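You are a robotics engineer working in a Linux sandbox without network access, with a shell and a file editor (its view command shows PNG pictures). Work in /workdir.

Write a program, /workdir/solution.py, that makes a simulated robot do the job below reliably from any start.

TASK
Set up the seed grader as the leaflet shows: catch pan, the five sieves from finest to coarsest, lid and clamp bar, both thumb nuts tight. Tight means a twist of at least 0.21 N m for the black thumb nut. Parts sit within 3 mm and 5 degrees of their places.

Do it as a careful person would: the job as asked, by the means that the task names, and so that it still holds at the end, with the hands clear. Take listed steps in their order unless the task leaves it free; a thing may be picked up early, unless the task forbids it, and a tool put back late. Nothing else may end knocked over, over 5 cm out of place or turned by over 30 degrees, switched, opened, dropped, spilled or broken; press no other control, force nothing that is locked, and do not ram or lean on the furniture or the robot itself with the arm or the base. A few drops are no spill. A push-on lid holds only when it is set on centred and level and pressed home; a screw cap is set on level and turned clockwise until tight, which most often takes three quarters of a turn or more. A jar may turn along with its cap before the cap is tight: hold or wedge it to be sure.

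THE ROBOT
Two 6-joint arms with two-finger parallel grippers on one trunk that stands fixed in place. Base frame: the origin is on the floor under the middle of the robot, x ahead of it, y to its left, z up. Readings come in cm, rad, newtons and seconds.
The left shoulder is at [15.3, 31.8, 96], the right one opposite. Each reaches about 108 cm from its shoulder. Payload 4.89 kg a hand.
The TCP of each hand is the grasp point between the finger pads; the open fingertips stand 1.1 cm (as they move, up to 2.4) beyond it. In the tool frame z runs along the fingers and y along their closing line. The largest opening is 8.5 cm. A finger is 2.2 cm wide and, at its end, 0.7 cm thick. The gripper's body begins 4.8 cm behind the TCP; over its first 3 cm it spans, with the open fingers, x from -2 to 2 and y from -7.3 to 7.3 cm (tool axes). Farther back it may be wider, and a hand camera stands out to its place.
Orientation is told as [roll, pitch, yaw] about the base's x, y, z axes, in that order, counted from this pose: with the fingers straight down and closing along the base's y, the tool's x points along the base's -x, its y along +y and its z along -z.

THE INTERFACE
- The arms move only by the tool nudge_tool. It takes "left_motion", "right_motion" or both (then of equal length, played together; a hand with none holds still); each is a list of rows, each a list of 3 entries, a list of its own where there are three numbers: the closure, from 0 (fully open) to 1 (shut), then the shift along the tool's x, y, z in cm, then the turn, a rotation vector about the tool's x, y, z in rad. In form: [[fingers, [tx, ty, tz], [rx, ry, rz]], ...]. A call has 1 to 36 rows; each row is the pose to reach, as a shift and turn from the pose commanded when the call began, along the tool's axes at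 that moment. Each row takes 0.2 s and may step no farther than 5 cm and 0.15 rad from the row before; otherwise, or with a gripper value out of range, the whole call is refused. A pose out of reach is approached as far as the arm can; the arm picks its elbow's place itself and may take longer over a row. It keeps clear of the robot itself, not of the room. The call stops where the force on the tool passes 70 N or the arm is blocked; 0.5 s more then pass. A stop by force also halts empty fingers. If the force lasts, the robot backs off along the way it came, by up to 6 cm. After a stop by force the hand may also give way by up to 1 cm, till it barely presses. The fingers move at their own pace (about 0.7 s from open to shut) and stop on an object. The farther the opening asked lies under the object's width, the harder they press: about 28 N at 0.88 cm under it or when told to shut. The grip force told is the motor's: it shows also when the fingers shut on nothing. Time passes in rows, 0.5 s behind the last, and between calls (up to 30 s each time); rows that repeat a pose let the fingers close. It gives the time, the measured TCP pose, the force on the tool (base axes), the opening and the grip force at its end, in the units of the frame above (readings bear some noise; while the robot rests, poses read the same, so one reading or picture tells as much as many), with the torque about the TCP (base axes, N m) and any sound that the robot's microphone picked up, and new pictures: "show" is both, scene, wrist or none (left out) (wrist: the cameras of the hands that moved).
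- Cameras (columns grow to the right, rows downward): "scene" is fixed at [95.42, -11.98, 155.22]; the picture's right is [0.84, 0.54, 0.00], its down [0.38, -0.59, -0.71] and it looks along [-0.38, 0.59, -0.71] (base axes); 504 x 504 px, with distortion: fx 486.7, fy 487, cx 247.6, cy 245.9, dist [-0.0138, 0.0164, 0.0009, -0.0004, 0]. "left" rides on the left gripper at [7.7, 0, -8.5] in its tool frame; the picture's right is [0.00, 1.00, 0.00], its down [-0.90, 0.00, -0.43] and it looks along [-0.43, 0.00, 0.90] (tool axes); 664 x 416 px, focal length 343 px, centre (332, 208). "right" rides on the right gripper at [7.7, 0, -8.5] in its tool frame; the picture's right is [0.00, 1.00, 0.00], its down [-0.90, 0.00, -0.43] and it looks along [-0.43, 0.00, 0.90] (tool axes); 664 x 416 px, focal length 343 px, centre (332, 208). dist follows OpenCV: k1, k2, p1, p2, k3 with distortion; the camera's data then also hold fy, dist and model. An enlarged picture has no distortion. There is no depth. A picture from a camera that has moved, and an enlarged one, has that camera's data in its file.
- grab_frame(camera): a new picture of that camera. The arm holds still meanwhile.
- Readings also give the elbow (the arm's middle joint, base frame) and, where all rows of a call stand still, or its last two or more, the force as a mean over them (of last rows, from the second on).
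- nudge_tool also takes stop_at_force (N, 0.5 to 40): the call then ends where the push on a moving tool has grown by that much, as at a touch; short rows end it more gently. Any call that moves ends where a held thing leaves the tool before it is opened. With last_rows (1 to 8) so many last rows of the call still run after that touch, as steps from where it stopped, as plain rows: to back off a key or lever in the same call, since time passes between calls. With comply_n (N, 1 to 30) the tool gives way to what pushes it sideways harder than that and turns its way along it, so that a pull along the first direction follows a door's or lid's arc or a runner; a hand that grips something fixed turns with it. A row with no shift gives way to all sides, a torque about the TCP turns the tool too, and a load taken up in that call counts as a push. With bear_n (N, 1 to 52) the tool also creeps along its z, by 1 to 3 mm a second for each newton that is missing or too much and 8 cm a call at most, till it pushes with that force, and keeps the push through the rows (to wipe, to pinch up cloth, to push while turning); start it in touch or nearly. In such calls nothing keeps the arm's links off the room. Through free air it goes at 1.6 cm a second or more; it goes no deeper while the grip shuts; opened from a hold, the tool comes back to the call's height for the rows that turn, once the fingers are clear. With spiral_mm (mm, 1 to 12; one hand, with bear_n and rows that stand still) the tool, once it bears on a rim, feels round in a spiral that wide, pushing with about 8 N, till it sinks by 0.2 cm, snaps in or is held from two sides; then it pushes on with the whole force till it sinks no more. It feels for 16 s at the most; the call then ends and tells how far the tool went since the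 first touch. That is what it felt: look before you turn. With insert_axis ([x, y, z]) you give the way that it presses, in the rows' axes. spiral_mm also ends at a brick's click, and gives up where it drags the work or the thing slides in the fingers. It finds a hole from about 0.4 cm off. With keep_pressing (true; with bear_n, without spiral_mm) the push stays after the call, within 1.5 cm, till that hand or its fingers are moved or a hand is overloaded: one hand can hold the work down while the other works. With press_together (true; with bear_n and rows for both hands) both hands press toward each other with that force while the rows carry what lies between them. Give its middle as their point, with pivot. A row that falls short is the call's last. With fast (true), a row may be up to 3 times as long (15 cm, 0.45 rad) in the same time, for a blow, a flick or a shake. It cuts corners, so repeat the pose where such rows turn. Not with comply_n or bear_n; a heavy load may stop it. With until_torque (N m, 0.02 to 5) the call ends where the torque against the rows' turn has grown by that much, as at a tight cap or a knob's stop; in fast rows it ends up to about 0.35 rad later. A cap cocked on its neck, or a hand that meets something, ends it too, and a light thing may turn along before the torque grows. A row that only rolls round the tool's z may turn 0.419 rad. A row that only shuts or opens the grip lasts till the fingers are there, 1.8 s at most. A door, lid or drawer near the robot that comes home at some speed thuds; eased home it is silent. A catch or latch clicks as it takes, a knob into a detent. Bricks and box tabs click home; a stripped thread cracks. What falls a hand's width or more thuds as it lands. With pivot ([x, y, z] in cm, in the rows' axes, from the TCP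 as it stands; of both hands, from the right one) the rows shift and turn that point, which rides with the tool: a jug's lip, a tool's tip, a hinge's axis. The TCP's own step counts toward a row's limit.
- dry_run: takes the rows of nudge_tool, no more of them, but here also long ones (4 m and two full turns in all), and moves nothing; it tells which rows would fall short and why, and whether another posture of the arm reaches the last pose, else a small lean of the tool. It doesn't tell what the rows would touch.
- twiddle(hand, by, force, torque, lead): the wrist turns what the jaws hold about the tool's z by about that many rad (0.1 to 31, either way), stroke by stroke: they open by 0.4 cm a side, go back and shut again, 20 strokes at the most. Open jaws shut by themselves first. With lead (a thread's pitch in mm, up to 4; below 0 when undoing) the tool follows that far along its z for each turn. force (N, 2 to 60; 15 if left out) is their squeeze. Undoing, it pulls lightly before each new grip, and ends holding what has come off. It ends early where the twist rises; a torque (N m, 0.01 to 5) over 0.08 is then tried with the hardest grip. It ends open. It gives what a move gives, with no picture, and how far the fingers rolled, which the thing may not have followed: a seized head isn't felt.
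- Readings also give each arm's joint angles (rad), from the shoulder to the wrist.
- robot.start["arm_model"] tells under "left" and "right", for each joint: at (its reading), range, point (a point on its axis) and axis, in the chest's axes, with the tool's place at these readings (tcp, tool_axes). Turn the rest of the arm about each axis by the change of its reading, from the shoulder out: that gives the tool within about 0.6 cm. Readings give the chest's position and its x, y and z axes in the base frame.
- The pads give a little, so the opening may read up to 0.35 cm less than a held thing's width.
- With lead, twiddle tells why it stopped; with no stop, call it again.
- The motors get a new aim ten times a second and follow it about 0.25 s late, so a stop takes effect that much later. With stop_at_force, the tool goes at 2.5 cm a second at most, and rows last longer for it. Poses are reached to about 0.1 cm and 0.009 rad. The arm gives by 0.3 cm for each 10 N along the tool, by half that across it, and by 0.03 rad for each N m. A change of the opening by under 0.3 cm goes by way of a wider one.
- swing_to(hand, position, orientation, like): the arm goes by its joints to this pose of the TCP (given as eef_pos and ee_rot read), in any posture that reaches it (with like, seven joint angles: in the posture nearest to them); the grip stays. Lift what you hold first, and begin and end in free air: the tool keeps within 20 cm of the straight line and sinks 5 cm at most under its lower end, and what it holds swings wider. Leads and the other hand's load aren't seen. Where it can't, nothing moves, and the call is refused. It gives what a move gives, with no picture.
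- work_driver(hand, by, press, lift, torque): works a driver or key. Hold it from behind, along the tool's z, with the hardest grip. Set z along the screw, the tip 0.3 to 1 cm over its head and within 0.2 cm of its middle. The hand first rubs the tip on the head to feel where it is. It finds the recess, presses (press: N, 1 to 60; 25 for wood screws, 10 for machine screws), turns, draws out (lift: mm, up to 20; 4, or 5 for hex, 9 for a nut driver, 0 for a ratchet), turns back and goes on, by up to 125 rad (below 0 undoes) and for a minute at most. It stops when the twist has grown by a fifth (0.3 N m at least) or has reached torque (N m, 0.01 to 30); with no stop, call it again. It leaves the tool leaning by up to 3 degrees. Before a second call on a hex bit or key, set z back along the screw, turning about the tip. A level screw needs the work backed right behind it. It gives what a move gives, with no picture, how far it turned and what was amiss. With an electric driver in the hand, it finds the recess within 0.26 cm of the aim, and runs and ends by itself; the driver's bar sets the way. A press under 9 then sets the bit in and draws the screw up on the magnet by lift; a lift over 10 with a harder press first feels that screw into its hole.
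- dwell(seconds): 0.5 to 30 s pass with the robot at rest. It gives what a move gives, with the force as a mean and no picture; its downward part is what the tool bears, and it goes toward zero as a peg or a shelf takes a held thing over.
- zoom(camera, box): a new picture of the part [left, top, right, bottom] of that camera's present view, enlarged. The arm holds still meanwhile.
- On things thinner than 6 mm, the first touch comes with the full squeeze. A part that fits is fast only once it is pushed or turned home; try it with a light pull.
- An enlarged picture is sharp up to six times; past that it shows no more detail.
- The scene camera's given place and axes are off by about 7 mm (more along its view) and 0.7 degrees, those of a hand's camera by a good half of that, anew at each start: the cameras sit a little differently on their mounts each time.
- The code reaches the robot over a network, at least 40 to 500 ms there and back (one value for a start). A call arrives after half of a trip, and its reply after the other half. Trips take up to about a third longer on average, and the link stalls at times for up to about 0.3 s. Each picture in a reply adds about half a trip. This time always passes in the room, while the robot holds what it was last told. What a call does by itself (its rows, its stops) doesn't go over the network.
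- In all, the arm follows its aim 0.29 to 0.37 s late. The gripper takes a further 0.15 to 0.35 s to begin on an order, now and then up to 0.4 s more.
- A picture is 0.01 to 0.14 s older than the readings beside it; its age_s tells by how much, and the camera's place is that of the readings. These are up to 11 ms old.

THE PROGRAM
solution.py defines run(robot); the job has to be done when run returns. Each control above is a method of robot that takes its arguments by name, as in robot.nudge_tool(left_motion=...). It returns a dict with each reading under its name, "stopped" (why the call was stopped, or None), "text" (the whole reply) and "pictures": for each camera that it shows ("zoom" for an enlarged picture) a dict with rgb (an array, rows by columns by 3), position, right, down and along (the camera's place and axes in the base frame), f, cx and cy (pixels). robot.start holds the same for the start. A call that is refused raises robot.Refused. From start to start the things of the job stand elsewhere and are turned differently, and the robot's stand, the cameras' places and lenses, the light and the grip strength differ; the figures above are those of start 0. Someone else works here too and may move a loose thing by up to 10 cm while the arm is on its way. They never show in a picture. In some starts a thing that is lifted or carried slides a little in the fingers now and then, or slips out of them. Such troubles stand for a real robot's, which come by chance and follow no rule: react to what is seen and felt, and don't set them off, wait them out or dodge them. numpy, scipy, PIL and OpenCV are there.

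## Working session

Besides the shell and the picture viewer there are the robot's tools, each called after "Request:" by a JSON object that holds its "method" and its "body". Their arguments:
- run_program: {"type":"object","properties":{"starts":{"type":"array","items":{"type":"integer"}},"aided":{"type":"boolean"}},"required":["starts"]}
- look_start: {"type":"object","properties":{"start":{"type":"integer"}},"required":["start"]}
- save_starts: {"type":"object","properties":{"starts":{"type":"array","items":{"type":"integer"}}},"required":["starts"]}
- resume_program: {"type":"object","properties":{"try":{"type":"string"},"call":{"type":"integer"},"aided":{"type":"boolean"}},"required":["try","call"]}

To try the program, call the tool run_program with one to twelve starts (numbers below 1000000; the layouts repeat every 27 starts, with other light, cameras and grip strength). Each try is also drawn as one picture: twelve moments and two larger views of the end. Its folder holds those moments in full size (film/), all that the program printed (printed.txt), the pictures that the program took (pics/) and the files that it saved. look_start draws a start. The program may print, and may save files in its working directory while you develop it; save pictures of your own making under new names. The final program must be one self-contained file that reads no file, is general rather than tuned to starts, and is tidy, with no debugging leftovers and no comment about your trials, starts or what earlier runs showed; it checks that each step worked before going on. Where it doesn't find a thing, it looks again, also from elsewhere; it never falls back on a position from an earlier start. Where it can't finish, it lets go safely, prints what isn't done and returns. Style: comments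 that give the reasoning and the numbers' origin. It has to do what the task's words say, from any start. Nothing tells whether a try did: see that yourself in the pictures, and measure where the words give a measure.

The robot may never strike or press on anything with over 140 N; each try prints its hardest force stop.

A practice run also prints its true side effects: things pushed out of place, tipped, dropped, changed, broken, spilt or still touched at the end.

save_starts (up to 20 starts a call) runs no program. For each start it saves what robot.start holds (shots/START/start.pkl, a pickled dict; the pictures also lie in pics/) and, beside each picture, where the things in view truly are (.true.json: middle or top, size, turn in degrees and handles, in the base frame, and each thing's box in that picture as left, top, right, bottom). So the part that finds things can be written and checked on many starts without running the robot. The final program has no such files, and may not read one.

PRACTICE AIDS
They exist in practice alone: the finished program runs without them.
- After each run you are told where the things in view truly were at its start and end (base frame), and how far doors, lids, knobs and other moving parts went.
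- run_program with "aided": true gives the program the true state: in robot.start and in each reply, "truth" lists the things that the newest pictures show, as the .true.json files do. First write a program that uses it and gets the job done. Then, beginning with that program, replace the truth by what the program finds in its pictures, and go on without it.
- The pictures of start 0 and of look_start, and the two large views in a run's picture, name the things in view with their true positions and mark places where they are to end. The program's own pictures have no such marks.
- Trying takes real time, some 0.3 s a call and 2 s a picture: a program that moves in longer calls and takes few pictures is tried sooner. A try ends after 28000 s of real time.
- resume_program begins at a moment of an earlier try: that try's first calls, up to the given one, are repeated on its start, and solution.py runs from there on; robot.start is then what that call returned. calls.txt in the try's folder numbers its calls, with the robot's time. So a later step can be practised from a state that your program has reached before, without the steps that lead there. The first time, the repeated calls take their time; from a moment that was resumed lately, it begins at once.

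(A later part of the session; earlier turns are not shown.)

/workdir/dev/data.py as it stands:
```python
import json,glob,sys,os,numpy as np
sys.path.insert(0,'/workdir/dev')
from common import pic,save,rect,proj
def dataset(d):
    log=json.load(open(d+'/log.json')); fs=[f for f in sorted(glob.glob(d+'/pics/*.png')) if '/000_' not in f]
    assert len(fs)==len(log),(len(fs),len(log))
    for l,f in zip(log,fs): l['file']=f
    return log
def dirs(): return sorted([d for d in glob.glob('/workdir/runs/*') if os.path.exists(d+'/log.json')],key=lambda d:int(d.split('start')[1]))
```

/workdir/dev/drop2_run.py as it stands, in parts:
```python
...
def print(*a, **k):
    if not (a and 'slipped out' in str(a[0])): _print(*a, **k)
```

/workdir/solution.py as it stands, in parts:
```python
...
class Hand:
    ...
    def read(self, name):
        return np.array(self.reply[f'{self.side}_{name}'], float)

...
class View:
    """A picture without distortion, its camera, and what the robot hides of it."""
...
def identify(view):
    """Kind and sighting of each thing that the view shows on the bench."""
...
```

View /tmp/a.png

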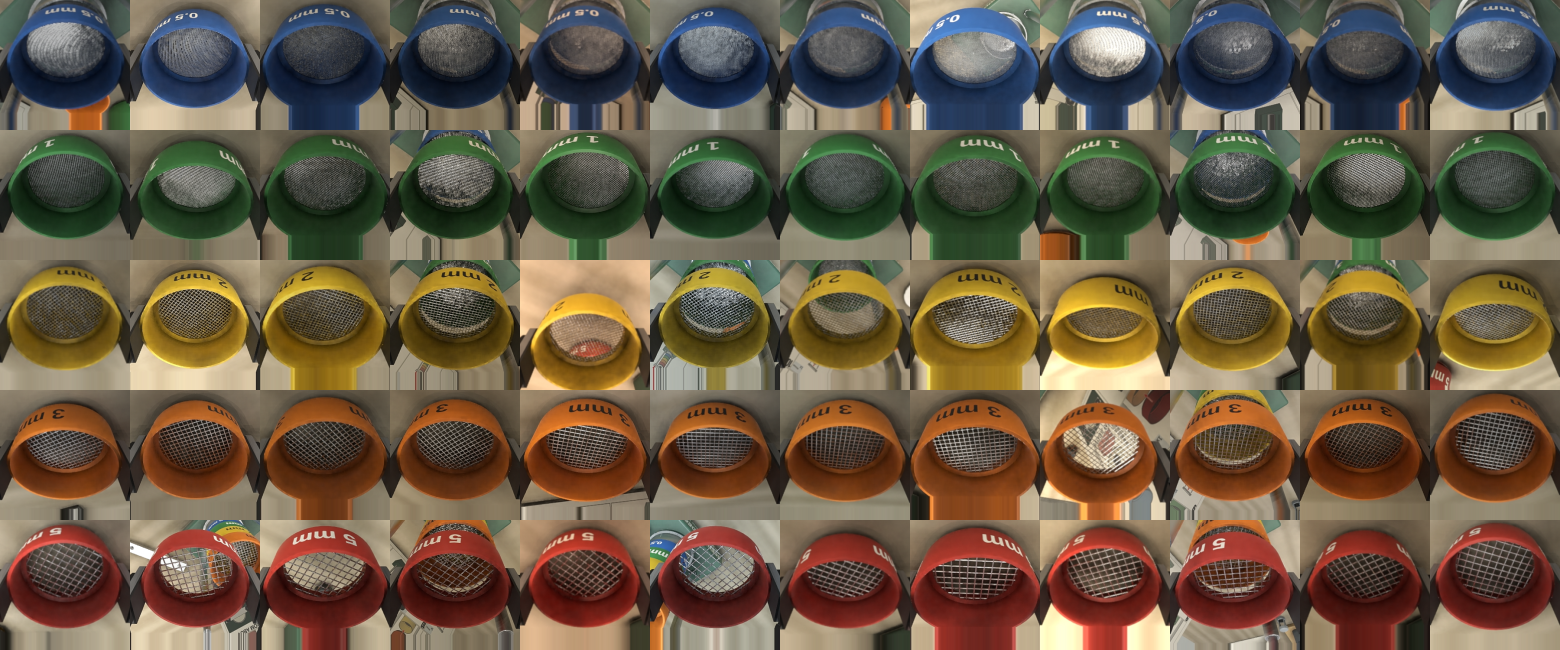

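Request:
{"method": "run_program", "body": {"starts": [124,125,126,127,128,129,130,131,132,133,134,135]}}

```text
start 124: the program ran to its end; ended at 1654 s after 590 calls; force stops 0; side effects: none; picture: runs/041_start124/film.png
truly, at the start (base frame, cm): seed grader stand middle [92.2, -5.1, 86.6], turned 108.0 degrees; catch pan middle [96.7, 22.9, 75.6], turned -21.0 degrees; blue sieve middle [90.8, -22.8, 75.6], turned -61.0 degrees; green sieve middle [83.8, 24.1, 75.6], turned -60.0 degrees; yellow sieve middle [92.7, -38.8, 75.6], turned 129.0 degrees; orange sieve middle [75.4, 0.0, 75.6], turned 70.0 degrees; red sieve middle [77.4, -16.6, 75.6], turned -93.0 degrees; white sieve lid middle [70.8, 12.3, 75.2], turned 134.0 degrees; clamp bar middle [64.3, -10.2, 74.6], turned -70.0 degrees; black thumb nut middle [72.3, -26.0, 74.9], turned 104.0 degrees; black thumb nut middle [71.7, -41.5, 74.9], turned 81.0 degrees
truly, at the end (base frame, cm): seed grader stand middle [92.3, -5.0, 86.6], turned 109.0 degrees; catch pan middle [92.3, -4.9, 80.0], turned 5.0 degrees; blue sieve middle [92.3, -4.9, 82.6], turned -60.0 degrees; green sieve middle [92.4, -4.9, 85.2], turned -59.0 degrees; yellow sieve middle [92.3, -4.9, 87.8], turned 130.0 degrees; orange sieve middle [92.3, -4.8, 90.4], turned 69.0 degrees; red sieve middle [92.3, -4.8, 93.0], turned -93.0 degrees; white sieve lid middle [92.4, -4.8, 95.2], turned 136.0 degrees; clamp bar middle [92.3, -5.0, 97.2], turned -72.0 degrees; black thumb nut middle [90.3, 0.9, 98.7], turned 88.0 degrees; black thumb nut middle [94.3, -10.8, 98.7], turned 49.0 degrees
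Mishap: the catch pan slipped out of the fingers.
The grader is set up and both nuts are tight.

start 125: the program ran to its end; ended at 1364 s after 497 calls; force stops 0; side effects: none; picture: runs/041_start125/film.png
truly, at the start (base frame, cm): seed grader stand middle [85.4, -10.5, 86.6], turned 172.0 degrees; catch pan middle [92.0, 3.8, 75.6], turned 15.0 degrees; blue sieve middle [90.4, -33.8, 75.6], turned 70.0 degrees; green sieve middle [95.4, 17.9, 75.6], turned -137.0 degrees; yellow sieve middle [66.2, -43.4, 75.6], turned -76.0 degrees; orange sieve middle [68.8, -7.8, 75.6], turned -70.0 degrees; red sieve middle [77.3, -35.0, 75.6], turned -88.0 degrees; white sieve lid middle [68.1, -21.0, 75.2], turned 124.0 degrees; clamp bar middle [73.0, 10.3, 74.6], turned -32.0 degrees; black thumb nut middle [83.3, -45.1, 74.9], turned -151.0 degrees; black thumb nut middle [83.1, -51.8, 74.9], turned 172.0 degrees
truly, at the end (base frame, cm): seed grader stand middle [85.4, -10.6, 86.6], turned 172.0 degrees; catch pan middle [85.4, -10.5, 80.0], turned 29.0 degrees; blue sieve middle [85.4, -10.5, 82.6], turned 70.0 degrees; green sieve middle [85.3, -10.6, 85.2], turned -119.0 degrees; yellow sieve middle [85.4, -10.6, 87.8], turned -77.0 degrees; orange sieve middle [85.4, -10.6, 90.4], turned -71.0 degrees; red sieve middle [85.4, -10.6, 93.0], turned -89.0 degrees; white sieve lid middle [85.4, -10.6, 95.2], turned 124.0 degrees; clamp bar middle [85.4, -10.6, 97.2], turned -9.0 degrees; black thumb nut middle [79.2, -9.7, 98.7], turned 178.0 degrees; black thumb nut middle [91.5, -11.5, 98.7], turned 141.0 degrees
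The grader is set up and both nuts are tight.

start 126: the program ran to its end; ended at 1473 s after 622 calls; force stops 0; side effects: none; picture: runs/041_start126/film.png
truly, at the start (base frame, cm): seed grader stand middle [90.0, -5.8, 86.6], turned -94.0 degrees; catch pan middle [73.7, 20.2, 75.6], turned -137.0 degrees; blue sieve middle [94.5, -27.9, 75.6], turned -158.0 degrees; green sieve middle [86.8, 24.9, 75.6], turned -174.0 degrees; yellow sieve middle [96.3, -43.1, 75.6], turned 49.0 degrees; orange sieve middle [95.1, 10.7, 75.6], turned -54.0 degrees; red sieve middle [72.4, -8.5, 75.6], turned 27.0 degrees; white sieve lid middle [68.7, 5.8, 75.2], turned -136.0 degrees; clamp bar middle [80.5, -7.0, 74.6], turned -90.0 degrees; black thumb nut middle [73.0, -39.8, 74.9], turned 171.0 degrees; black thumb nut middle [75.1, -19.6, 74.9], turned -130.0 degrees
truly, at the end (base frame, cm): seed grader stand middle [90.0, -5.8, 86.6], turned -94.0 degrees; catch pan middle [90.0, -5.8, 80.0], turned -137.0 degrees; blue sieve middle [90.0, -5.8, 82.6], turned -158.0 degrees; green sieve middle [90.1, -5.8, 85.2], turned -175.0 degrees; yellow sieve middle [90.0, -5.9, 87.8], turned 49.0 degrees; orange sieve middle [90.0, -5.8, 90.4], turned -44.0 degrees; red sieve middle [90.0, -5.8, 93.0], turned 26.0 degrees; white sieve lid middle [90.1, -5.8, 95.2], turned -131.0 degrees; clamp bar middle [90.0, -5.8, 97.2], turned -94.0 degrees; black thumb nut middle [89.6, -12.0, 98.7], turned 142.0 degrees; black thumb nut middle [90.5, 0.4, 98.7], turned -158.0 degrees
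Mishap: the catch pan slipped out of the fingers.
Mishap: the right arm was stopped in row 1 (right hand): the held thing left the tool; the commanded pose is now the measured one.
Mishap: the fingers did not get round the green sieve.
The grader is set up and both nuts are tight.

start 127: the program ran to its end; ended at 1353 s after 549 calls; force stops 0; side effects: none; picture: runs/041_start127/film.png
truly, at the start (base frame, cm): seed grader stand middle [88.7, -5.8, 86.6], turned -83.0 degrees; catch pan middle [69.9, 25.5, 75.6], turned -69.0 degrees; blue sieve middle [94.2, -23.4, 75.6], turned -64.0 degrees; green sieve middle [90.8, 20.8, 75.6], turned 105.0 degrees; yellow sieve middle [84.8, -35.6, 75.6], turned 156.0 degrees; orange sieve middle [92.4, 9.7, 75.6], turned -94.0 degrees; red sieve middle [82.4, -22.9, 75.6], turned -85.0 degrees; white sieve lid middle [78.1, 9.1, 75.2], turned 175.0 degrees; clamp bar middle [72.3, -13.2, 74.6], turned -107.0 degrees; black thumb nut middle [64.5, -24.6, 74.9], turned 99.0 degrees; black thumb nut middle [69.4, 11.3, 74.9], turned -180.0 degrees
truly, at the end (base frame, cm): seed grader stand middle [88.7, -5.7, 86.6], turned -83.0 degrees; catch pan middle [88.7, -5.8, 80.0], turned -45.0 degrees; blue sieve middle [88.7, -5.8, 82.6], turned -64.0 degrees; green sieve middle [88.8, -5.8, 85.2], turned 113.0 degrees; yellow sieve middle [88.8, -5.8, 87.8], turned 156.0 degrees; orange sieve middle [88.7, -5.8, 90.4], turned -19.0 degrees; red sieve middle [88.7, -5.7, 93.0], turned -83.0 degrees; white sieve lid middle [88.7, -5.7, 95.2], turned 173.0 degrees; clamp bar middle [88.7, -5.8, 97.2], turned -83.0 degrees; black thumb nut middle [89.4, -11.9, 98.7], turned 77.0 degrees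; black thumb nut middle [87.9, 0.4, 98.7], turned 146.0 degrees
The grader is set up and both nuts are tight.

start 128: the program ran to its end; ended at 1645 s after 642 calls; force stops 0; side effects: none; picture: runs/041_start128/film.png
truly, at the start (base frame, cm): seed grader stand middle [92.2, -8.2, 86.6], turned 102.0 degrees; catch pan middle [92.7, 24.2, 75.6], turned 6.0 degrees; blue sieve middle [65.6, -11.0, 75.6], turned 90.0 degrees; green sieve middle [69.8, 21.8, 75.6], turned 140.0 degrees; yellow sieve middle [73.7, -36.6, 75.6], turned 125.0 degrees; orange sieve middle [92.7, 10.3, 75.6], turned -64.0 degrees; red sieve middle [74.4, -23.6, 75.6], turned 20.0 degrees; white sieve lid middle [77.0, 9.3, 75.2], turned 162.0 degrees; clamp bar middle [76.5, -8.5, 74.6], turned 86.0 degrees; black thumb nut middle [86.3, -38.9, 74.9], turned -17.0 degrees; black thumb nut middle [69.9, 0.1, 74.9], turned -169.0 degrees; grey cage middle [77.5, 38.5, 76.1], turned -90.0 degrees
truly, at the end (base frame, cm): seed grader stand middle [92.2, -8.2, 86.6], turned 102.0 degrees; catch pan middle [92.2, -8.2, 80.0], turned 166.0 degrees; blue sieve middle [92.1, -8.2, 82.6], turned 90.0 degrees; green sieve middle [92.2, -8.2, 85.2], turned 137.0 degrees; yellow sieve middle [92.1, -8.1, 87.8], turned 120.0 degrees; orange sieve middle [92.2, -8.1, 90.4], turned 30.0 degrees; red sieve middle [92.2, -8.2, 93.0], turned 24.0 degrees; white sieve lid middle [92.3, -8.1, 95.2], turned 162.0 degrees; clamp bar middle [92.2, -8.1, 97.2], turned 102.0 degrees; black thumb nut middle [93.5, -14.2, 98.7], turned -56.0 degrees; black thumb nut middle [90.8, -2.1, 98.7], turned 165.0 degrees
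Mishap: the catch pan slipped out of the fingers.
Mishap: the catch pan slipped out of the fingers.
The grader is set up and both nuts are tight.

start 129: the program ran to its end; ended at 1324 s after 469 calls; force stops 0; side effects: none; picture: runs/041_start129/film.png
truly, at the start (base frame, cm): seed grader stand middle [70.1, 50.9, 86.6], turned 42.0 degrees; catch pan middle [57.3, 62.7, 75.6], turned 14.0 degrees; blue sieve middle [79.3, 42.0, 75.6], turned -48.0 degrees; green sieve middle [49.6, 77.7, 75.6], turned -26.0 degrees; yellow sieve middle [98.7, 31.2, 75.6], turned -139.0 degrees; orange sieve middle [63.5, 73.1, 75.6], turned 37.0 degrees; red sieve middle [56.3, 40.6, 75.6], turned 29.0 degrees; white sieve lid middle [48.8, 49.4, 75.2], turned 36.0 degrees; clamp bar middle [89.2, 23.4, 74.6], turned 165.0 degrees; black thumb nut middle [88.4, 37.6, 74.9], turned -68.0 degrees; black thumb nut middle [72.0, 36.0, 74.9], turned 109.0 degrees; grey cage middle [34.6, 75.0, 76.1], turned -45.0 degrees; grey cage middle [39.2, 79.6, 76.1], turned -45.0 degrees
truly, at the end (base frame, cm): seed grader stand middle [70.1, 50.9, 86.6], turned 42.0 degrees; catch pan middle [70.1, 50.8, 80.0], turned 13.0 degrees; blue sieve middle [70.1, 50.8, 82.6], turned 112.0 degrees; green sieve middle [70.1, 50.8, 85.2], turned -27.0 degrees; yellow sieve middle [70.1, 50.8, 87.8], turned 9.0 degrees; orange sieve middle [70.1, 50.8, 90.4], turned 37.0 degrees; red sieve middle [70.1, 50.8, 93.0], turned 28.0 degrees; white sieve lid middle [70.1, 50.8, 95.2], turned 35.0 degrees; clamp bar middle [70.0, 50.9, 97.2], turned -138.0 degrees; black thumb nut middle [74.7, 55.0, 98.7], turned -94.0 degrees; black thumb nut middle [65.4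, 46.8, 98.7], turned 78.0 degrees
Mishap: the fingers did not get round the catch pan.
The grader is set up and both nuts are tight.

start 130: the program ran to its end; ended at 1122 s after 486 calls; force stops 0; side effects: none; picture: runs/041_start130/film.png
truly, at the start (base frame, cm): seed grader stand middle [78.0, 50.3, 86.6], turned -119.0 degrees; catch pan middle [48.5, 65.9, 75.6], turned -103.0 degrees; blue sieve middle [92.9, 39.7, 75.6], turned -75.0 degrees; green sieve middle [60.7, 83.0, 75.6], turned 165.0 degrees; yellow sieve middle [97.1, 26.0, 75.6], turned -109.0 degrees; orange sieve middle [67.3, 64.0, 75.6], turned -150.0 degrees; red sieve middle [79.9, 31.0, 75.6], turned -53.0 degrees; white sieve lid middle [47.3, 43.7, 75.2], turned -59.0 degrees; clamp bar middle [62.5, 41.8, 74.6], turned -49.0 degrees; black thumb nut middle [82.8, 17.0, 74.9], turned 146.0 degrees; black thumb nut middle [61.7, 33.3, 74.9], turned 64.0 degrees; grey cage middle [34.6, 75.0, 76.1], turned -45.0 degrees; grey cage middle [39.2, 79.6, 76.1], turned -45.0 degrees
truly, at the end (base frame, cm): seed grader stand middle [78.0, 50.3, 86.6], turned -120.0 degrees; catch pan middle [78.0, 50.2, 80.0], turned -102.0 degrees; blue sieve middle [78.0, 50.2, 82.6], turned 135.0 degrees; green sieve middle [78.0, 50.2, 85.2], turned 165.0 degrees; yellow sieve middle [77.9, 50.2, 87.8], turned -110.0 degrees; orange sieve middle [77.9, 50.2, 90.4], turned -151.0 degrees; red sieve middle [77.9, 50.2, 93.0], turned -53.0 degrees; white sieve lid middle [77.9, 50.2, 95.2], turned -60.0 degrees; clamp bar middle [78.0, 50.3, 97.2], turned 61.0 degrees; black thumb nut middle [74.9, 44.9, 98.7], turned 119.0 degrees; black thumb nut middle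 [81.0, 55.7, 98.7], turned 34.0 degrees
The grader is set up and both nuts are tight.

start 131: the program ran to its end; ended at 1464 s after 539 calls; force stops 0; side effects: none; picture: runs/041_start131/film.png
truly, at the start (base frame, cm): seed grader stand middle [87.0, -7.0, 86.6], turned -90.0 degrees; catch pan middle [77.9, 8.5, 75.6], turned -121.0 degrees; blue sieve middle [95.6, -27.1, 75.6], turned 4.0 degrees; green sieve middle [71.9, 30.0, 75.6], turned -144.0 degrees; yellow sieve middle [73.2, -40.5, 75.6], turned 6.0 degrees; orange sieve middle [64.9, 4.2, 75.6], turned -74.0 degrees; red sieve middle [101.8, -41.1, 75.6], turned 45.0 degrees; white sieve lid middle [91.3, 11.6, 75.2], turned 47.0 degrees; clamp bar middle [75.8, -25.9, 74.6], turned -65.0 degrees; black thumb nut middle [100.6, -5.6, 74.9], turned 123.0 degrees; black thumb nut middle [76.0, -11.7, 74.9], turned -95.0 degrees
truly, at the end (base frame, cm): seed grader stand middle [87.0, -7.0, 86.6], turned -90.0 degrees; catch pan middle [87.0, -7.0, 80.0], turned -121.0 degrees; blue sieve middle [87.0, -7.0, 82.6], turned 0.0 degrees; green sieve middle [87.0, -7.0, 85.2], turned -144.0 degrees; yellow sieve middle [87.0, -7.0, 87.8], turned 5.0 degrees; orange sieve middle [87.0, -7.0, 90.4], turned -73.0 degrees; red sieve middle [87.0, -6.9, 93.0], turned 95.0 degrees; white sieve lid middle [87.1, -6.9, 95.2], turned 48.0 degrees; clamp bar middle [87.0, -6.9, 97.2], turned -90.0 degrees; black thumb nut middle [87.0, -0.8, 98.7], turned 125.0 degrees; black thumb nut middle [87.0, -13.2, 98.7], turned -123.0 degrees
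The grader is set up and both nuts are tight.

start 132: the program ran to its end; ended at 1293 s after 545 calls; force stops 0; side effects: none; picture: runs/041_start132/film.png
truly, at the start (base frame, cm): seed grader stand middle [87.4, -7.5, 86.6], turned 96.0 degrees; catch pan middle [82.5, 11.3, 75.6], turned -100.0 degrees; blue sieve middle [87.6, -24.4, 75.6], turned 84.0 degrees; green sieve middle [96.9, 20.7, 75.6], turned -177.0 degrees; yellow sieve middle [71.5, -31.8, 75.6], turned 24.0 degrees; orange sieve middle [93.7, 8.9, 75.6], turned -68.0 degrees; red sieve middle [91.5, -38.9, 75.6], turned -151.0 degrees; white sieve lid middle [70.5, 7.9, 75.2], turned -121.0 degrees; clamp bar middle [74.1, -9.0, 74.6], turned 121.0 degrees; black thumb nut middle [64.3, -12.0, 74.9], turned 60.0 degrees; black thumb nut middle [77.2, -22.5, 74.9], turned -38.0 degrees
truly, at the end (base frame, cm): seed grader stand middle [87.4, -7.5, 86.6], turned 96.0 degrees; catch pan middle [87.4, -7.4, 80.0], turned -101.0 degrees; blue sieve middle [87.3, -7.4, 82.6], turned 82.0 degrees; green sieve middle [87.4, -7.4, 85.2], turned -179.0 degrees; yellow sieve middle [87.4, -7.5, 87.8], turned 22.0 degrees; orange sieve middle [87.4, -7.5, 90.4], turned -21.0 degrees; red sieve middle [87.4, -7.5, 93.0], turned -150.0 degrees; white sieve lid middle [87.4, -7.4, 95.2], turned -123.0 degrees; clamp bar middle [87.4, -7.4, 97.2], turned 96.0 degrees; black thumb nut middle [88.1, -13.6, 98.7], turned 34.0 degrees; black thumb nut middle [86.7, -1.3, 98.7], turned -66.0 degrees
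The grader is set up and both nuts are tight.

start 133: the program ran to its end; ended at 1264 s after 507 calls; force stops 0; side effects: none; picture: runs/041_start133/film.png
truly, at the start (base frame, cm): seed grader stand middle [88.3, -16.7, 86.6], turned -164.0 degrees; catch pan middle [66.4, -17.5, 75.6], turned -163.0 degrees; blue sieve middle [93.6, -35.8, 75.6], turned 80.0 degrees; green sieve middle [103.0, 18.9, 75.6], turned 35.0 degrees; yellow sieve middle [85.7, -52.8, 75.6], turned -32.0 degrees; orange sieve middle [84.4, -0.5, 75.6], turned -65.0 degrees; red sieve middle [71.1, -28.7, 75.6], turned -80.0 degrees; white sieve lid middle [68.5, 2.6, 75.2], turned 66.0 degrees; clamp bar middle [75.2, -14.1, 74.6], turned -94.0 degrees; black thumb nut middle [64.6, -45.5, 74.9], turned -62.0 degrees; black thumb nut middle [62.5, -34.3, 74.9], turned -130.0 degrees
truly, at the end (base frame, cm): seed grader stand middle [88.3, -16.7, 86.6], turned -164.0 degrees; catch pan middle [88.4, -16.6, 80.0], turned -161.0 degrees; blue sieve middle [88.4, -16.6, 82.6], turned 81.0 degrees; green sieve middle [88.3, -16.6, 85.2], turned 8.0 degrees; yellow sieve middle [88.3, -16.5, 87.8], turned -31.0 degrees; orange sieve middle [88.3, -16.6, 90.4], turned -62.0 degrees; red sieve middle [88.3, -16.6, 93.0], turned -79.0 degrees; white sieve lid middle [88.4, -16.7, 95.2], turned 86.0 degrees; clamp bar middle [88.3, -16.6, 97.2], turned 16.0 degrees; black thumb nut middle [82.3, -18.3, 98.7], turned -89.0 degrees; black thumb nut middle [94.3, -15.0, 98.7], turned -158.0 degrees
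The grader is set up and both nuts are tight.

start 134: the program ran to its end; ended at 1560 s after 559 calls; force stops 0; side effects: none; picture: runs/041_start134/film.png
truly, at the start (base frame, cm): seed grader stand middle [87.8, -6.8, 86.6], turned -71.0 degrees; catch pan middle [75.9, 27.2, 75.6], turned -126.0 degrees; blue sieve middle [90.8, -26.1, 75.6], turned -75.0 degrees; green sieve middle [100.7, 24.2, 75.6], turned -140.0 degrees; yellow sieve middle [89.1, -45.7, 75.6], turned -168.0 degrees; orange sieve middle [86.4, 11.1, 75.6], turned -124.0 degrees; red sieve middle [77.9, -24.6, 75.6], turned 2.0 degrees; white sieve lid middle [69.5, 10.2, 75.2], turned 109.0 degrees; clamp bar middle [70.5, -10.0, 74.6], turned -130.0 degrees; black thumb nut middle [69.6, -31.6, 74.9], turned 111.0 degrees; black thumb nut middle [73.8, -39.9, 74.9], turned -174.0 degrees
truly, at the end (base frame, cm): seed grader stand middle [87.7, -6.8, 86.6], turned -71.0 degrees; catch pan middle [87.7, -6.8, 80.0], turned -124.0 degrees; blue sieve middle [87.8, -6.8, 82.6], turned -76.0 degrees; green sieve middle [87.8, -6.8, 85.2], turned -157.0 degrees; yellow sieve middle [87.7, -6.8, 87.8], turned -164.0 degrees; orange sieve middle [87.7, -6.8, 90.4], turned -82.0 degrees; red sieve middle [87.8, -6.8, 93.0], turned 2.0 degrees; white sieve lid middle [87.9, -6.7, 95.2], turned 108.0 degrees; clamp bar middle [87.7, -6.8, 97.2], turned 109.0 degrees; black thumb nut middle [85.8, -0.9, 98.7], turned 83.0 degrees; black thumb nut middle [89.7, -12.6, 98.7], turned 154.0 degrees
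The grader is set up and both nuts are tight.

start 135: the program ran to its end; ended at 1145 s after 450 calls; force stops 0; side effects: none; picture: runs/041_start135/film.png
truly, at the start (base frame, cm): seed grader stand middle [65.4, 62.9, 86.6], turned -145.0 degrees; catch pan middle [56.3, 75.7, 75.6], turned -14.0 degrees; blue sieve middle [77.0, 53.6, 75.6], turned 32.0 degrees; green sieve middle [38.5, 72.6, 75.6], turned -146.0 degrees; yellow sieve middle [92.1, 42.4, 75.6], turned -59.0 degrees; orange sieve middle [47.4, 49.7, 75.6], turned 135.0 degrees; red sieve middle [66.6, 40.7, 75.6], turned 147.0 degrees; white sieve lid middle [54.0, 93.7, 75.2], turned 83.0 degrees; clamp bar middle [52.3, 56.7, 74.6], turned -52.0 degrees; black thumb nut middle [71.7, 32.1, 74.9], turned -8.0 degrees; black thumb nut middle [54.9, 31.5, 74.9], turned -15.0 degrees
truly, at the end (base frame, cm): seed grader stand middle [65.4, 62.9, 86.6], turned -145.0 degrees; catch pan middle [65.4, 63.0, 80.0], turned -14.0 degrees; blue sieve middle [65.3, 63.0, 82.6], turned 137.0 degrees; green sieve middle [65.4, 62.9, 85.2], turned -145.0 degrees; yellow sieve middle [65.3, 62.9, 87.8], turned -58.0 degrees; orange sieve middle [65.3, 63.0, 90.4], turned 136.0 degrees; red sieve middle [65.4, 62.9, 93.0], turned 146.0 degrees; white sieve lid middle [65.4, 63.0, 95.2], turned 81.0 degrees; clamp bar middle [65.4, 63.0, 97.2], turned -145.0 degrees; black thumb nut middle [70.5, 66.5, 98.7], turned -40.0 degrees; black thumb nut middle [60.3, 59.3, 98.7], turned -42.0 degrees
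The grader is set up and both nuts are tight.
```

```bash
cd /workdir && cat > dev/strip.py <<'EOF'
import sys,glob,cv2,os,json,numpy as np
d=sys.argv[1]; fs=sorted([f for f in glob.glob(d+'/pics/*.png')],key=lambda f:int(os.path.basename(f).split('_')[0]))
z=[i for i,f in enumerate(fs) if 'zoom' in f and 'zoom' not in fs[i-1]]
print(len(fs),z)
rows=[]
for i in z[1:]:
    sel=fs[i-3:i]+fs[i+4:i+7]; r=[]
    for f in sel:
        im=cv2.resize(cv2.imread(f),(266,166),interpolation=cv2.INTER_AREA); cv2.putText(im,os.path.basename(f),(2,14),0,0.5,(255,0,255),2); r.append(im)
    rows.append(np.hstack(r))
cv2.imwrite(sys.argv[2],np.vstack(rows))
EOF
python3 dev/strip.py runs/041_start126 /tmp/b.png; python3 dev/strip.py runs/041_start129 /tmp/c.png; python3 -c "
import cv2,numpy as np
cv2.imwrite('/tmp/a.png',np.vstack([cv2.imread('/tmp/b.png'),cv2.imread('/tmp/c.png')]))"; head -3 runs/041_start129/calls.txt
```

```text
137 [4, 20, 49]
117 [4, 14]
1 2.3 s nudge_tool
2 8.7 s nudge_tool
3 9.1 s grab_frame
```

View /tmp/a.png

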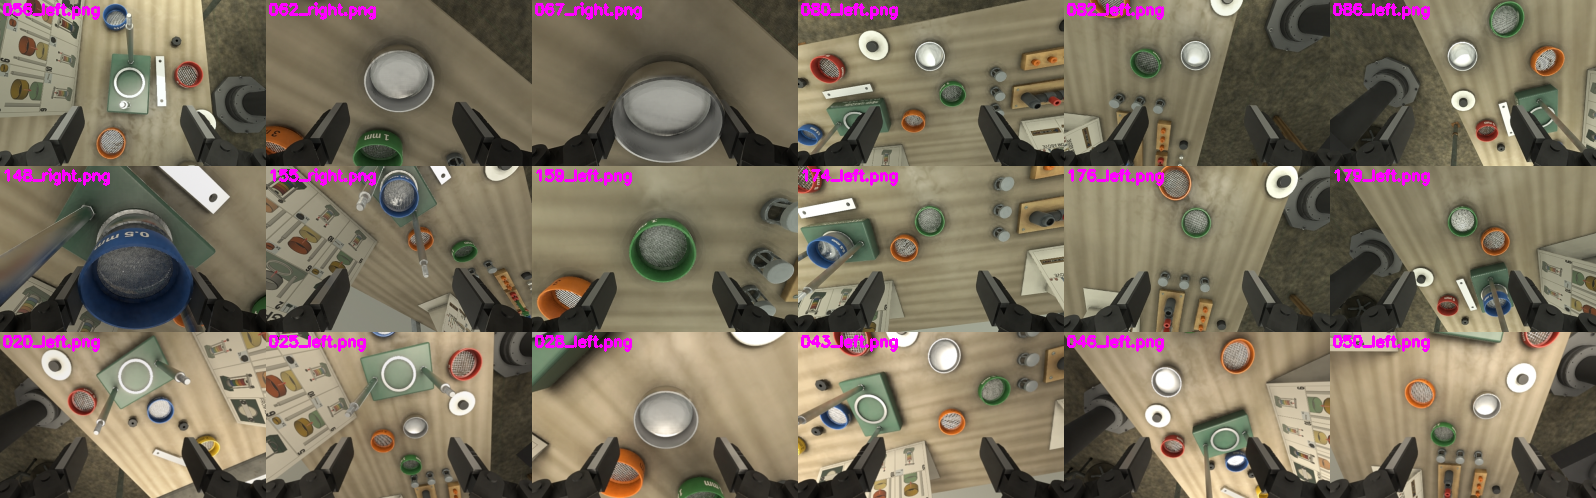

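```bash
cd /workdir && cat > dev/t_moved.py <<'EOF'
exec(open('/workdir/dev/lib.py').read())
for d,n,fs in (('126','green sieve',('159_left','174_left','179_left')),('129','catch pan',('028_left','043_left','050_left'))):
    for f in fs:
        v=View('left',pic(f'runs/041_start{d}/pics/{f}.png'),np.zeros((0,4)),np.zeros(6))
        print(d,f,[s.at[:2] for w,s in identify(v) if w==n])
ims=[cv2.resize(cv2.imread(sorted(glob.glob(d+'/film/*.png'))[-1]),(250,250),interpolation=cv2.INTER_AREA) for d in sorted(glob.glob('runs/04[01]_*'))]
cv2.imwrite('/tmp/a.png',np.vstack([np.hstack(ims[i:i+6]) for i in range(0,24,6)]))
EOF
python3 dev/t_moved.py; cmp solution.py dev/final_v1.py && echo same; grep -n "print(" solution.py
```

```text
126 159_left [array([86.72, 24.91])]
126 174_left [array([88.23, 19.37])]
126 179_left [array([88.38, 19.76])]
129 028_left [array([57.09, 62.52])]
129 043_left [array([48.68, 61.29])]
129 050_left [array([49.09, 60.85])]
same
2066:                print(f'Mishap: {trouble}.')
2079:                print(f'Mishap: {trouble}.')
2086:            print(f'Not done: the {name} is not {"tight" if step == self.tighten else "in place"}.')
2088:            print('The grader is set up and both nuts are tight.')
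2096:        print(f'Stopped by {error!r}.')
```

View /tmp/a.png

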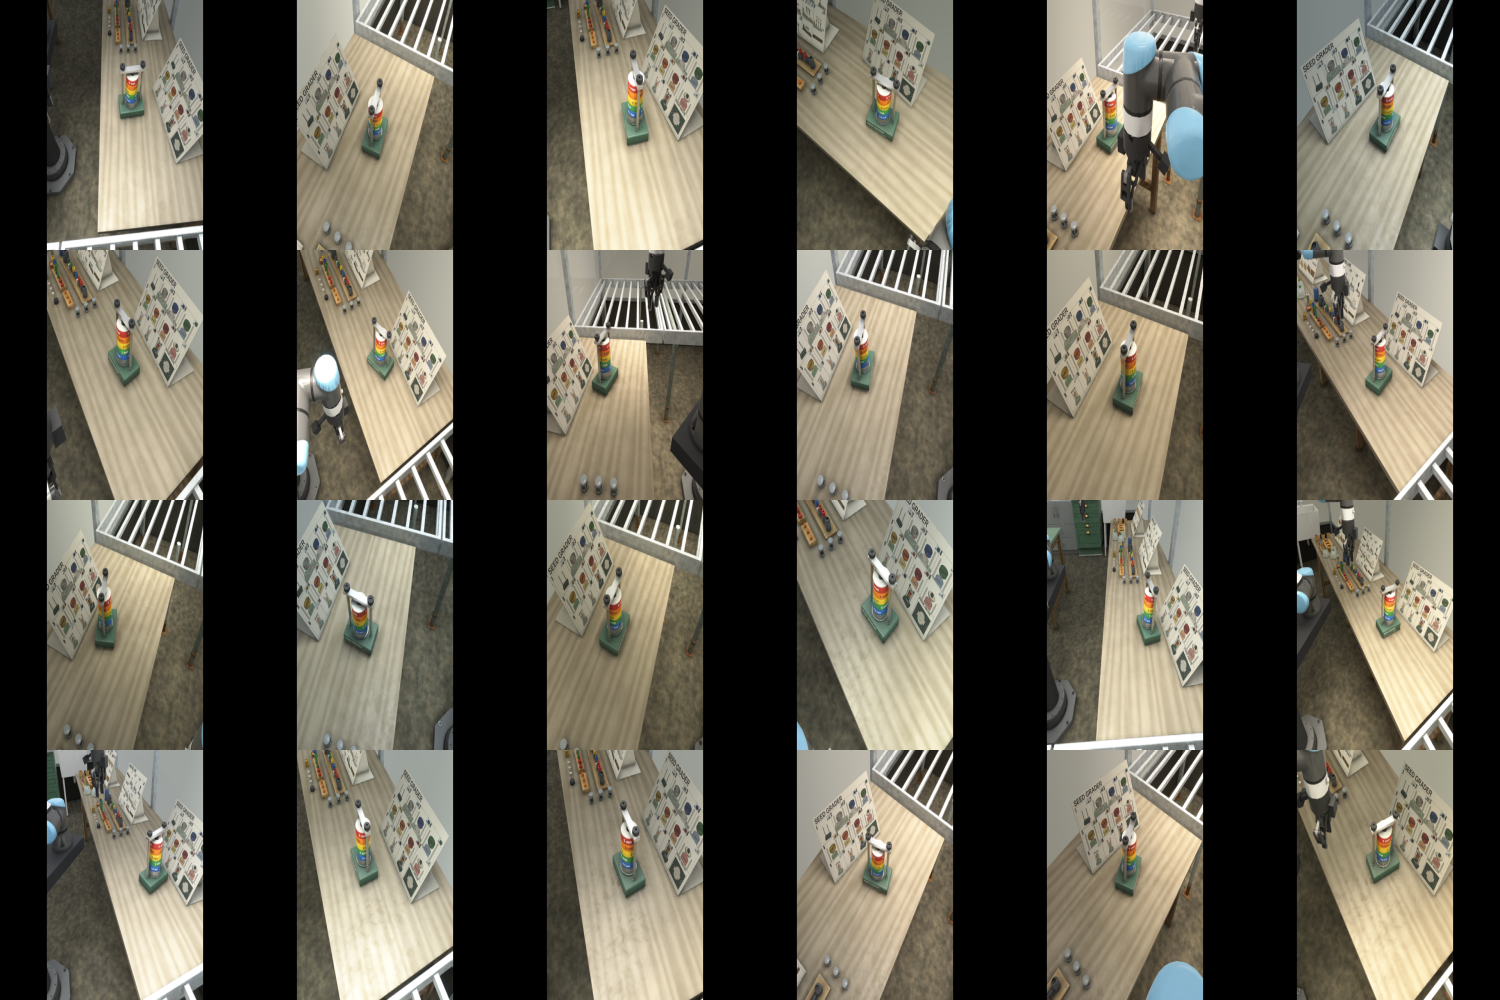

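Request:
{"method": "run_program", "body": {"starts": [136,137,138]}}

```text
start 136: the program ran to its end; ended at 1821 s after 682 calls; force stops 0; side effects: none; picture: runs/042_start136/film.png
truly, at the start (base frame, cm): seed grader stand middle [88.2, -5.0, 86.6], turned -78.0 degrees; catch pan middle [95.6, 16.3, 75.6], turned 164.0 degrees; blue sieve middle [87.5, -22.7, 75.6], turned -79.0 degrees; green sieve middle [84.5, 15.2, 75.6], turned 172.0 degrees; yellow sieve middle [70.6, -38.6, 75.6], turned 176.0 degrees; orange sieve middle [66.9, -5.2, 75.6], turned -159.0 degrees; red sieve middle [68.3, -27.1, 75.6], turned 12.0 degrees; white sieve lid middle [66.9, 9.2, 75.2], turned -14.0 degrees; clamp bar middle [76.2, 0.2, 74.6], turned -82.0 degrees; black thumb nut middle [95.8, -29.3, 74.9], turned -53.0 degrees; black thumb nut middle [67.5, -18.3, 74.9], turned 42.0 degrees
truly, at the end (base frame, cm): seed grader stand middle [88.3, -5.0, 86.6], turned -79.0 degrees; catch pan middle [88.3, -5.0, 80.0], turned 128.0 degrees; blue sieve middle [88.4, -5.0, 82.6], turned -79.0 degrees; green sieve middle [88.4, -5.0, 85.2], turned 173.0 degrees; yellow sieve middle [88.4, -5.0, 87.8], turned 177.0 degrees; orange sieve middle [88.4, -4.9, 90.4], turned -162.0 degrees; red sieve middle [88.4, -4.9, 93.0], turned 14.0 degrees; white sieve lid middle [88.4, -4.9, 95.2], turned -10.0 degrees; clamp bar middle [88.3, -5.0, 97.2], turned -79.0 degrees; black thumb nut middle [87.1, 1.1, 98.7], turned 7.0 degrees; black thumb nut middle [89.5, -11.0, 98.7], turned 12.0 degrees
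Mishap: the lid has slid too far in the fingers.
Mishap: the first nut slipped out of the fingers.
Mishap: the first nut slipped out of the fingers.
The grader is set up and both nuts are tight.

start 137: the program ran to its end; ended at 1162 s after 458 calls; force stops 0; side effects: none; picture: runs/042_start137/film.png
truly, at the start (base frame, cm): seed grader stand middle [62.1, 50.3, 86.6], turned 149.0 degrees; catch pan middle [48.6, 67.8, 75.6], turned -65.0 degrees; blue sieve middle [68.2, 63.4, 75.6], turned 129.0 degrees; green sieve middle [44.9, 81.7, 75.6], turned 22.0 degrees; yellow sieve middle [82.2, 32.7, 75.6], turned 51.0 degrees; orange sieve middle [61.8, 71.6, 75.6], turned -54.0 degrees; red sieve middle [88.8, 44.6, 75.6], turned -92.0 degrees; white sieve lid middle [38.9, 60.2, 75.2], turned 94.0 degrees; clamp bar middle [50.0, 44.5, 74.6], turned -57.0 degrees; black thumb nut middle [77.6, 41.8, 74.9], turned -151.0 degrees; black thumb nut middle [71.7, 27.9, 74.9], turned -104.0 degrees
truly, at the end (base frame, cm): seed grader stand middle [62.1, 50.3, 86.6], turned 149.0 degrees; catch pan middle [62.0, 50.3, 80.0], turned -69.0 degrees; blue sieve middle [62.0, 50.4, 82.6], turned 64.0 degrees; green sieve middle [62.0, 50.3, 85.2], turned 23.0 degrees; yellow sieve middle [62.1, 50.3, 87.8], turned 150.0 degrees; orange sieve middle [62.1, 50.3, 90.4], turned -53.0 degrees; red sieve middle [62.1, 50.4, 93.0], turned -91.0 degrees; white sieve lid middle [62.1, 50.4, 95.2], turned 95.0 degrees; clamp bar middle [62.1, 50.3, 97.2], turned -31.0 degrees; black thumb nut middle [67.4, 47.2, 98.7], turned 179.0 degrees; black thumb nut middle [56.7, 53.5, 98.7], turned -131.0 degrees
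The grader is set up and both nuts are tight.

start 138: the program ran to its end; ended at 1295 s after 530 calls; force stops 0; side effects: none; picture: runs/042_start138/film.png
truly, at the start (base frame, cm): seed grader stand middle [84.9, -8.6, 86.6], turned -100.0 degrees; catch pan middle [76.4, 19.3, 75.6], turned 128.0 degrees; blue sieve middle [88.7, -27.7, 75.6], turned -85.0 degrees; green sieve middle [90.7, 25.7, 75.6], turned 10.0 degrees; yellow sieve middle [96.4, -39.8, 75.6], turned -173.0 degrees; orange sieve middle [92.7, 9.1, 75.6], turned 93.0 degrees; red sieve middle [80.0, -42.5, 75.6], turned -36.0 degrees; white sieve lid middle [69.9, 4.9, 75.2], turned -119.0 degrees; clamp bar middle [67.4, -11.9, 74.6], turned 68.0 degrees; black thumb nut middle [82.3, 9.5, 74.9], turned 115.0 degrees; black thumb nut middle [78.8, -31.4, 74.9], turned 84.0 degrees
truly, at the end (base frame, cm): seed grader stand middle [84.9, -8.6, 86.6], turned -100.0 degrees; catch pan middle [84.9, -8.5, 80.0], turned 164.0 degrees; blue sieve middle [84.9, -8.5, 82.6], turned -88.0 degrees; green sieve middle [84.9, -8.6, 85.2], turned 38.0 degrees; yellow sieve middle [84.9, -8.6, 87.8], turned -139.0 degrees; orange sieve middle [84.8, -8.5, 90.4], turned 99.0 degrees; red sieve middle [84.9, -8.5, 93.0], turned -36.0 degrees; white sieve lid middle [84.9, -8.6, 95.2], turned -118.0 degrees; clamp bar middle [84.8, -8.6, 97.2], turned 80.0 degrees; black thumb nut middle [86.0, -2.4, 98.7], turned 75.0 degrees; black thumb nut middle [83.8, -14.7, 98.7], turned 54.0 degrees
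The grader is set up and both nuts are tight.
```

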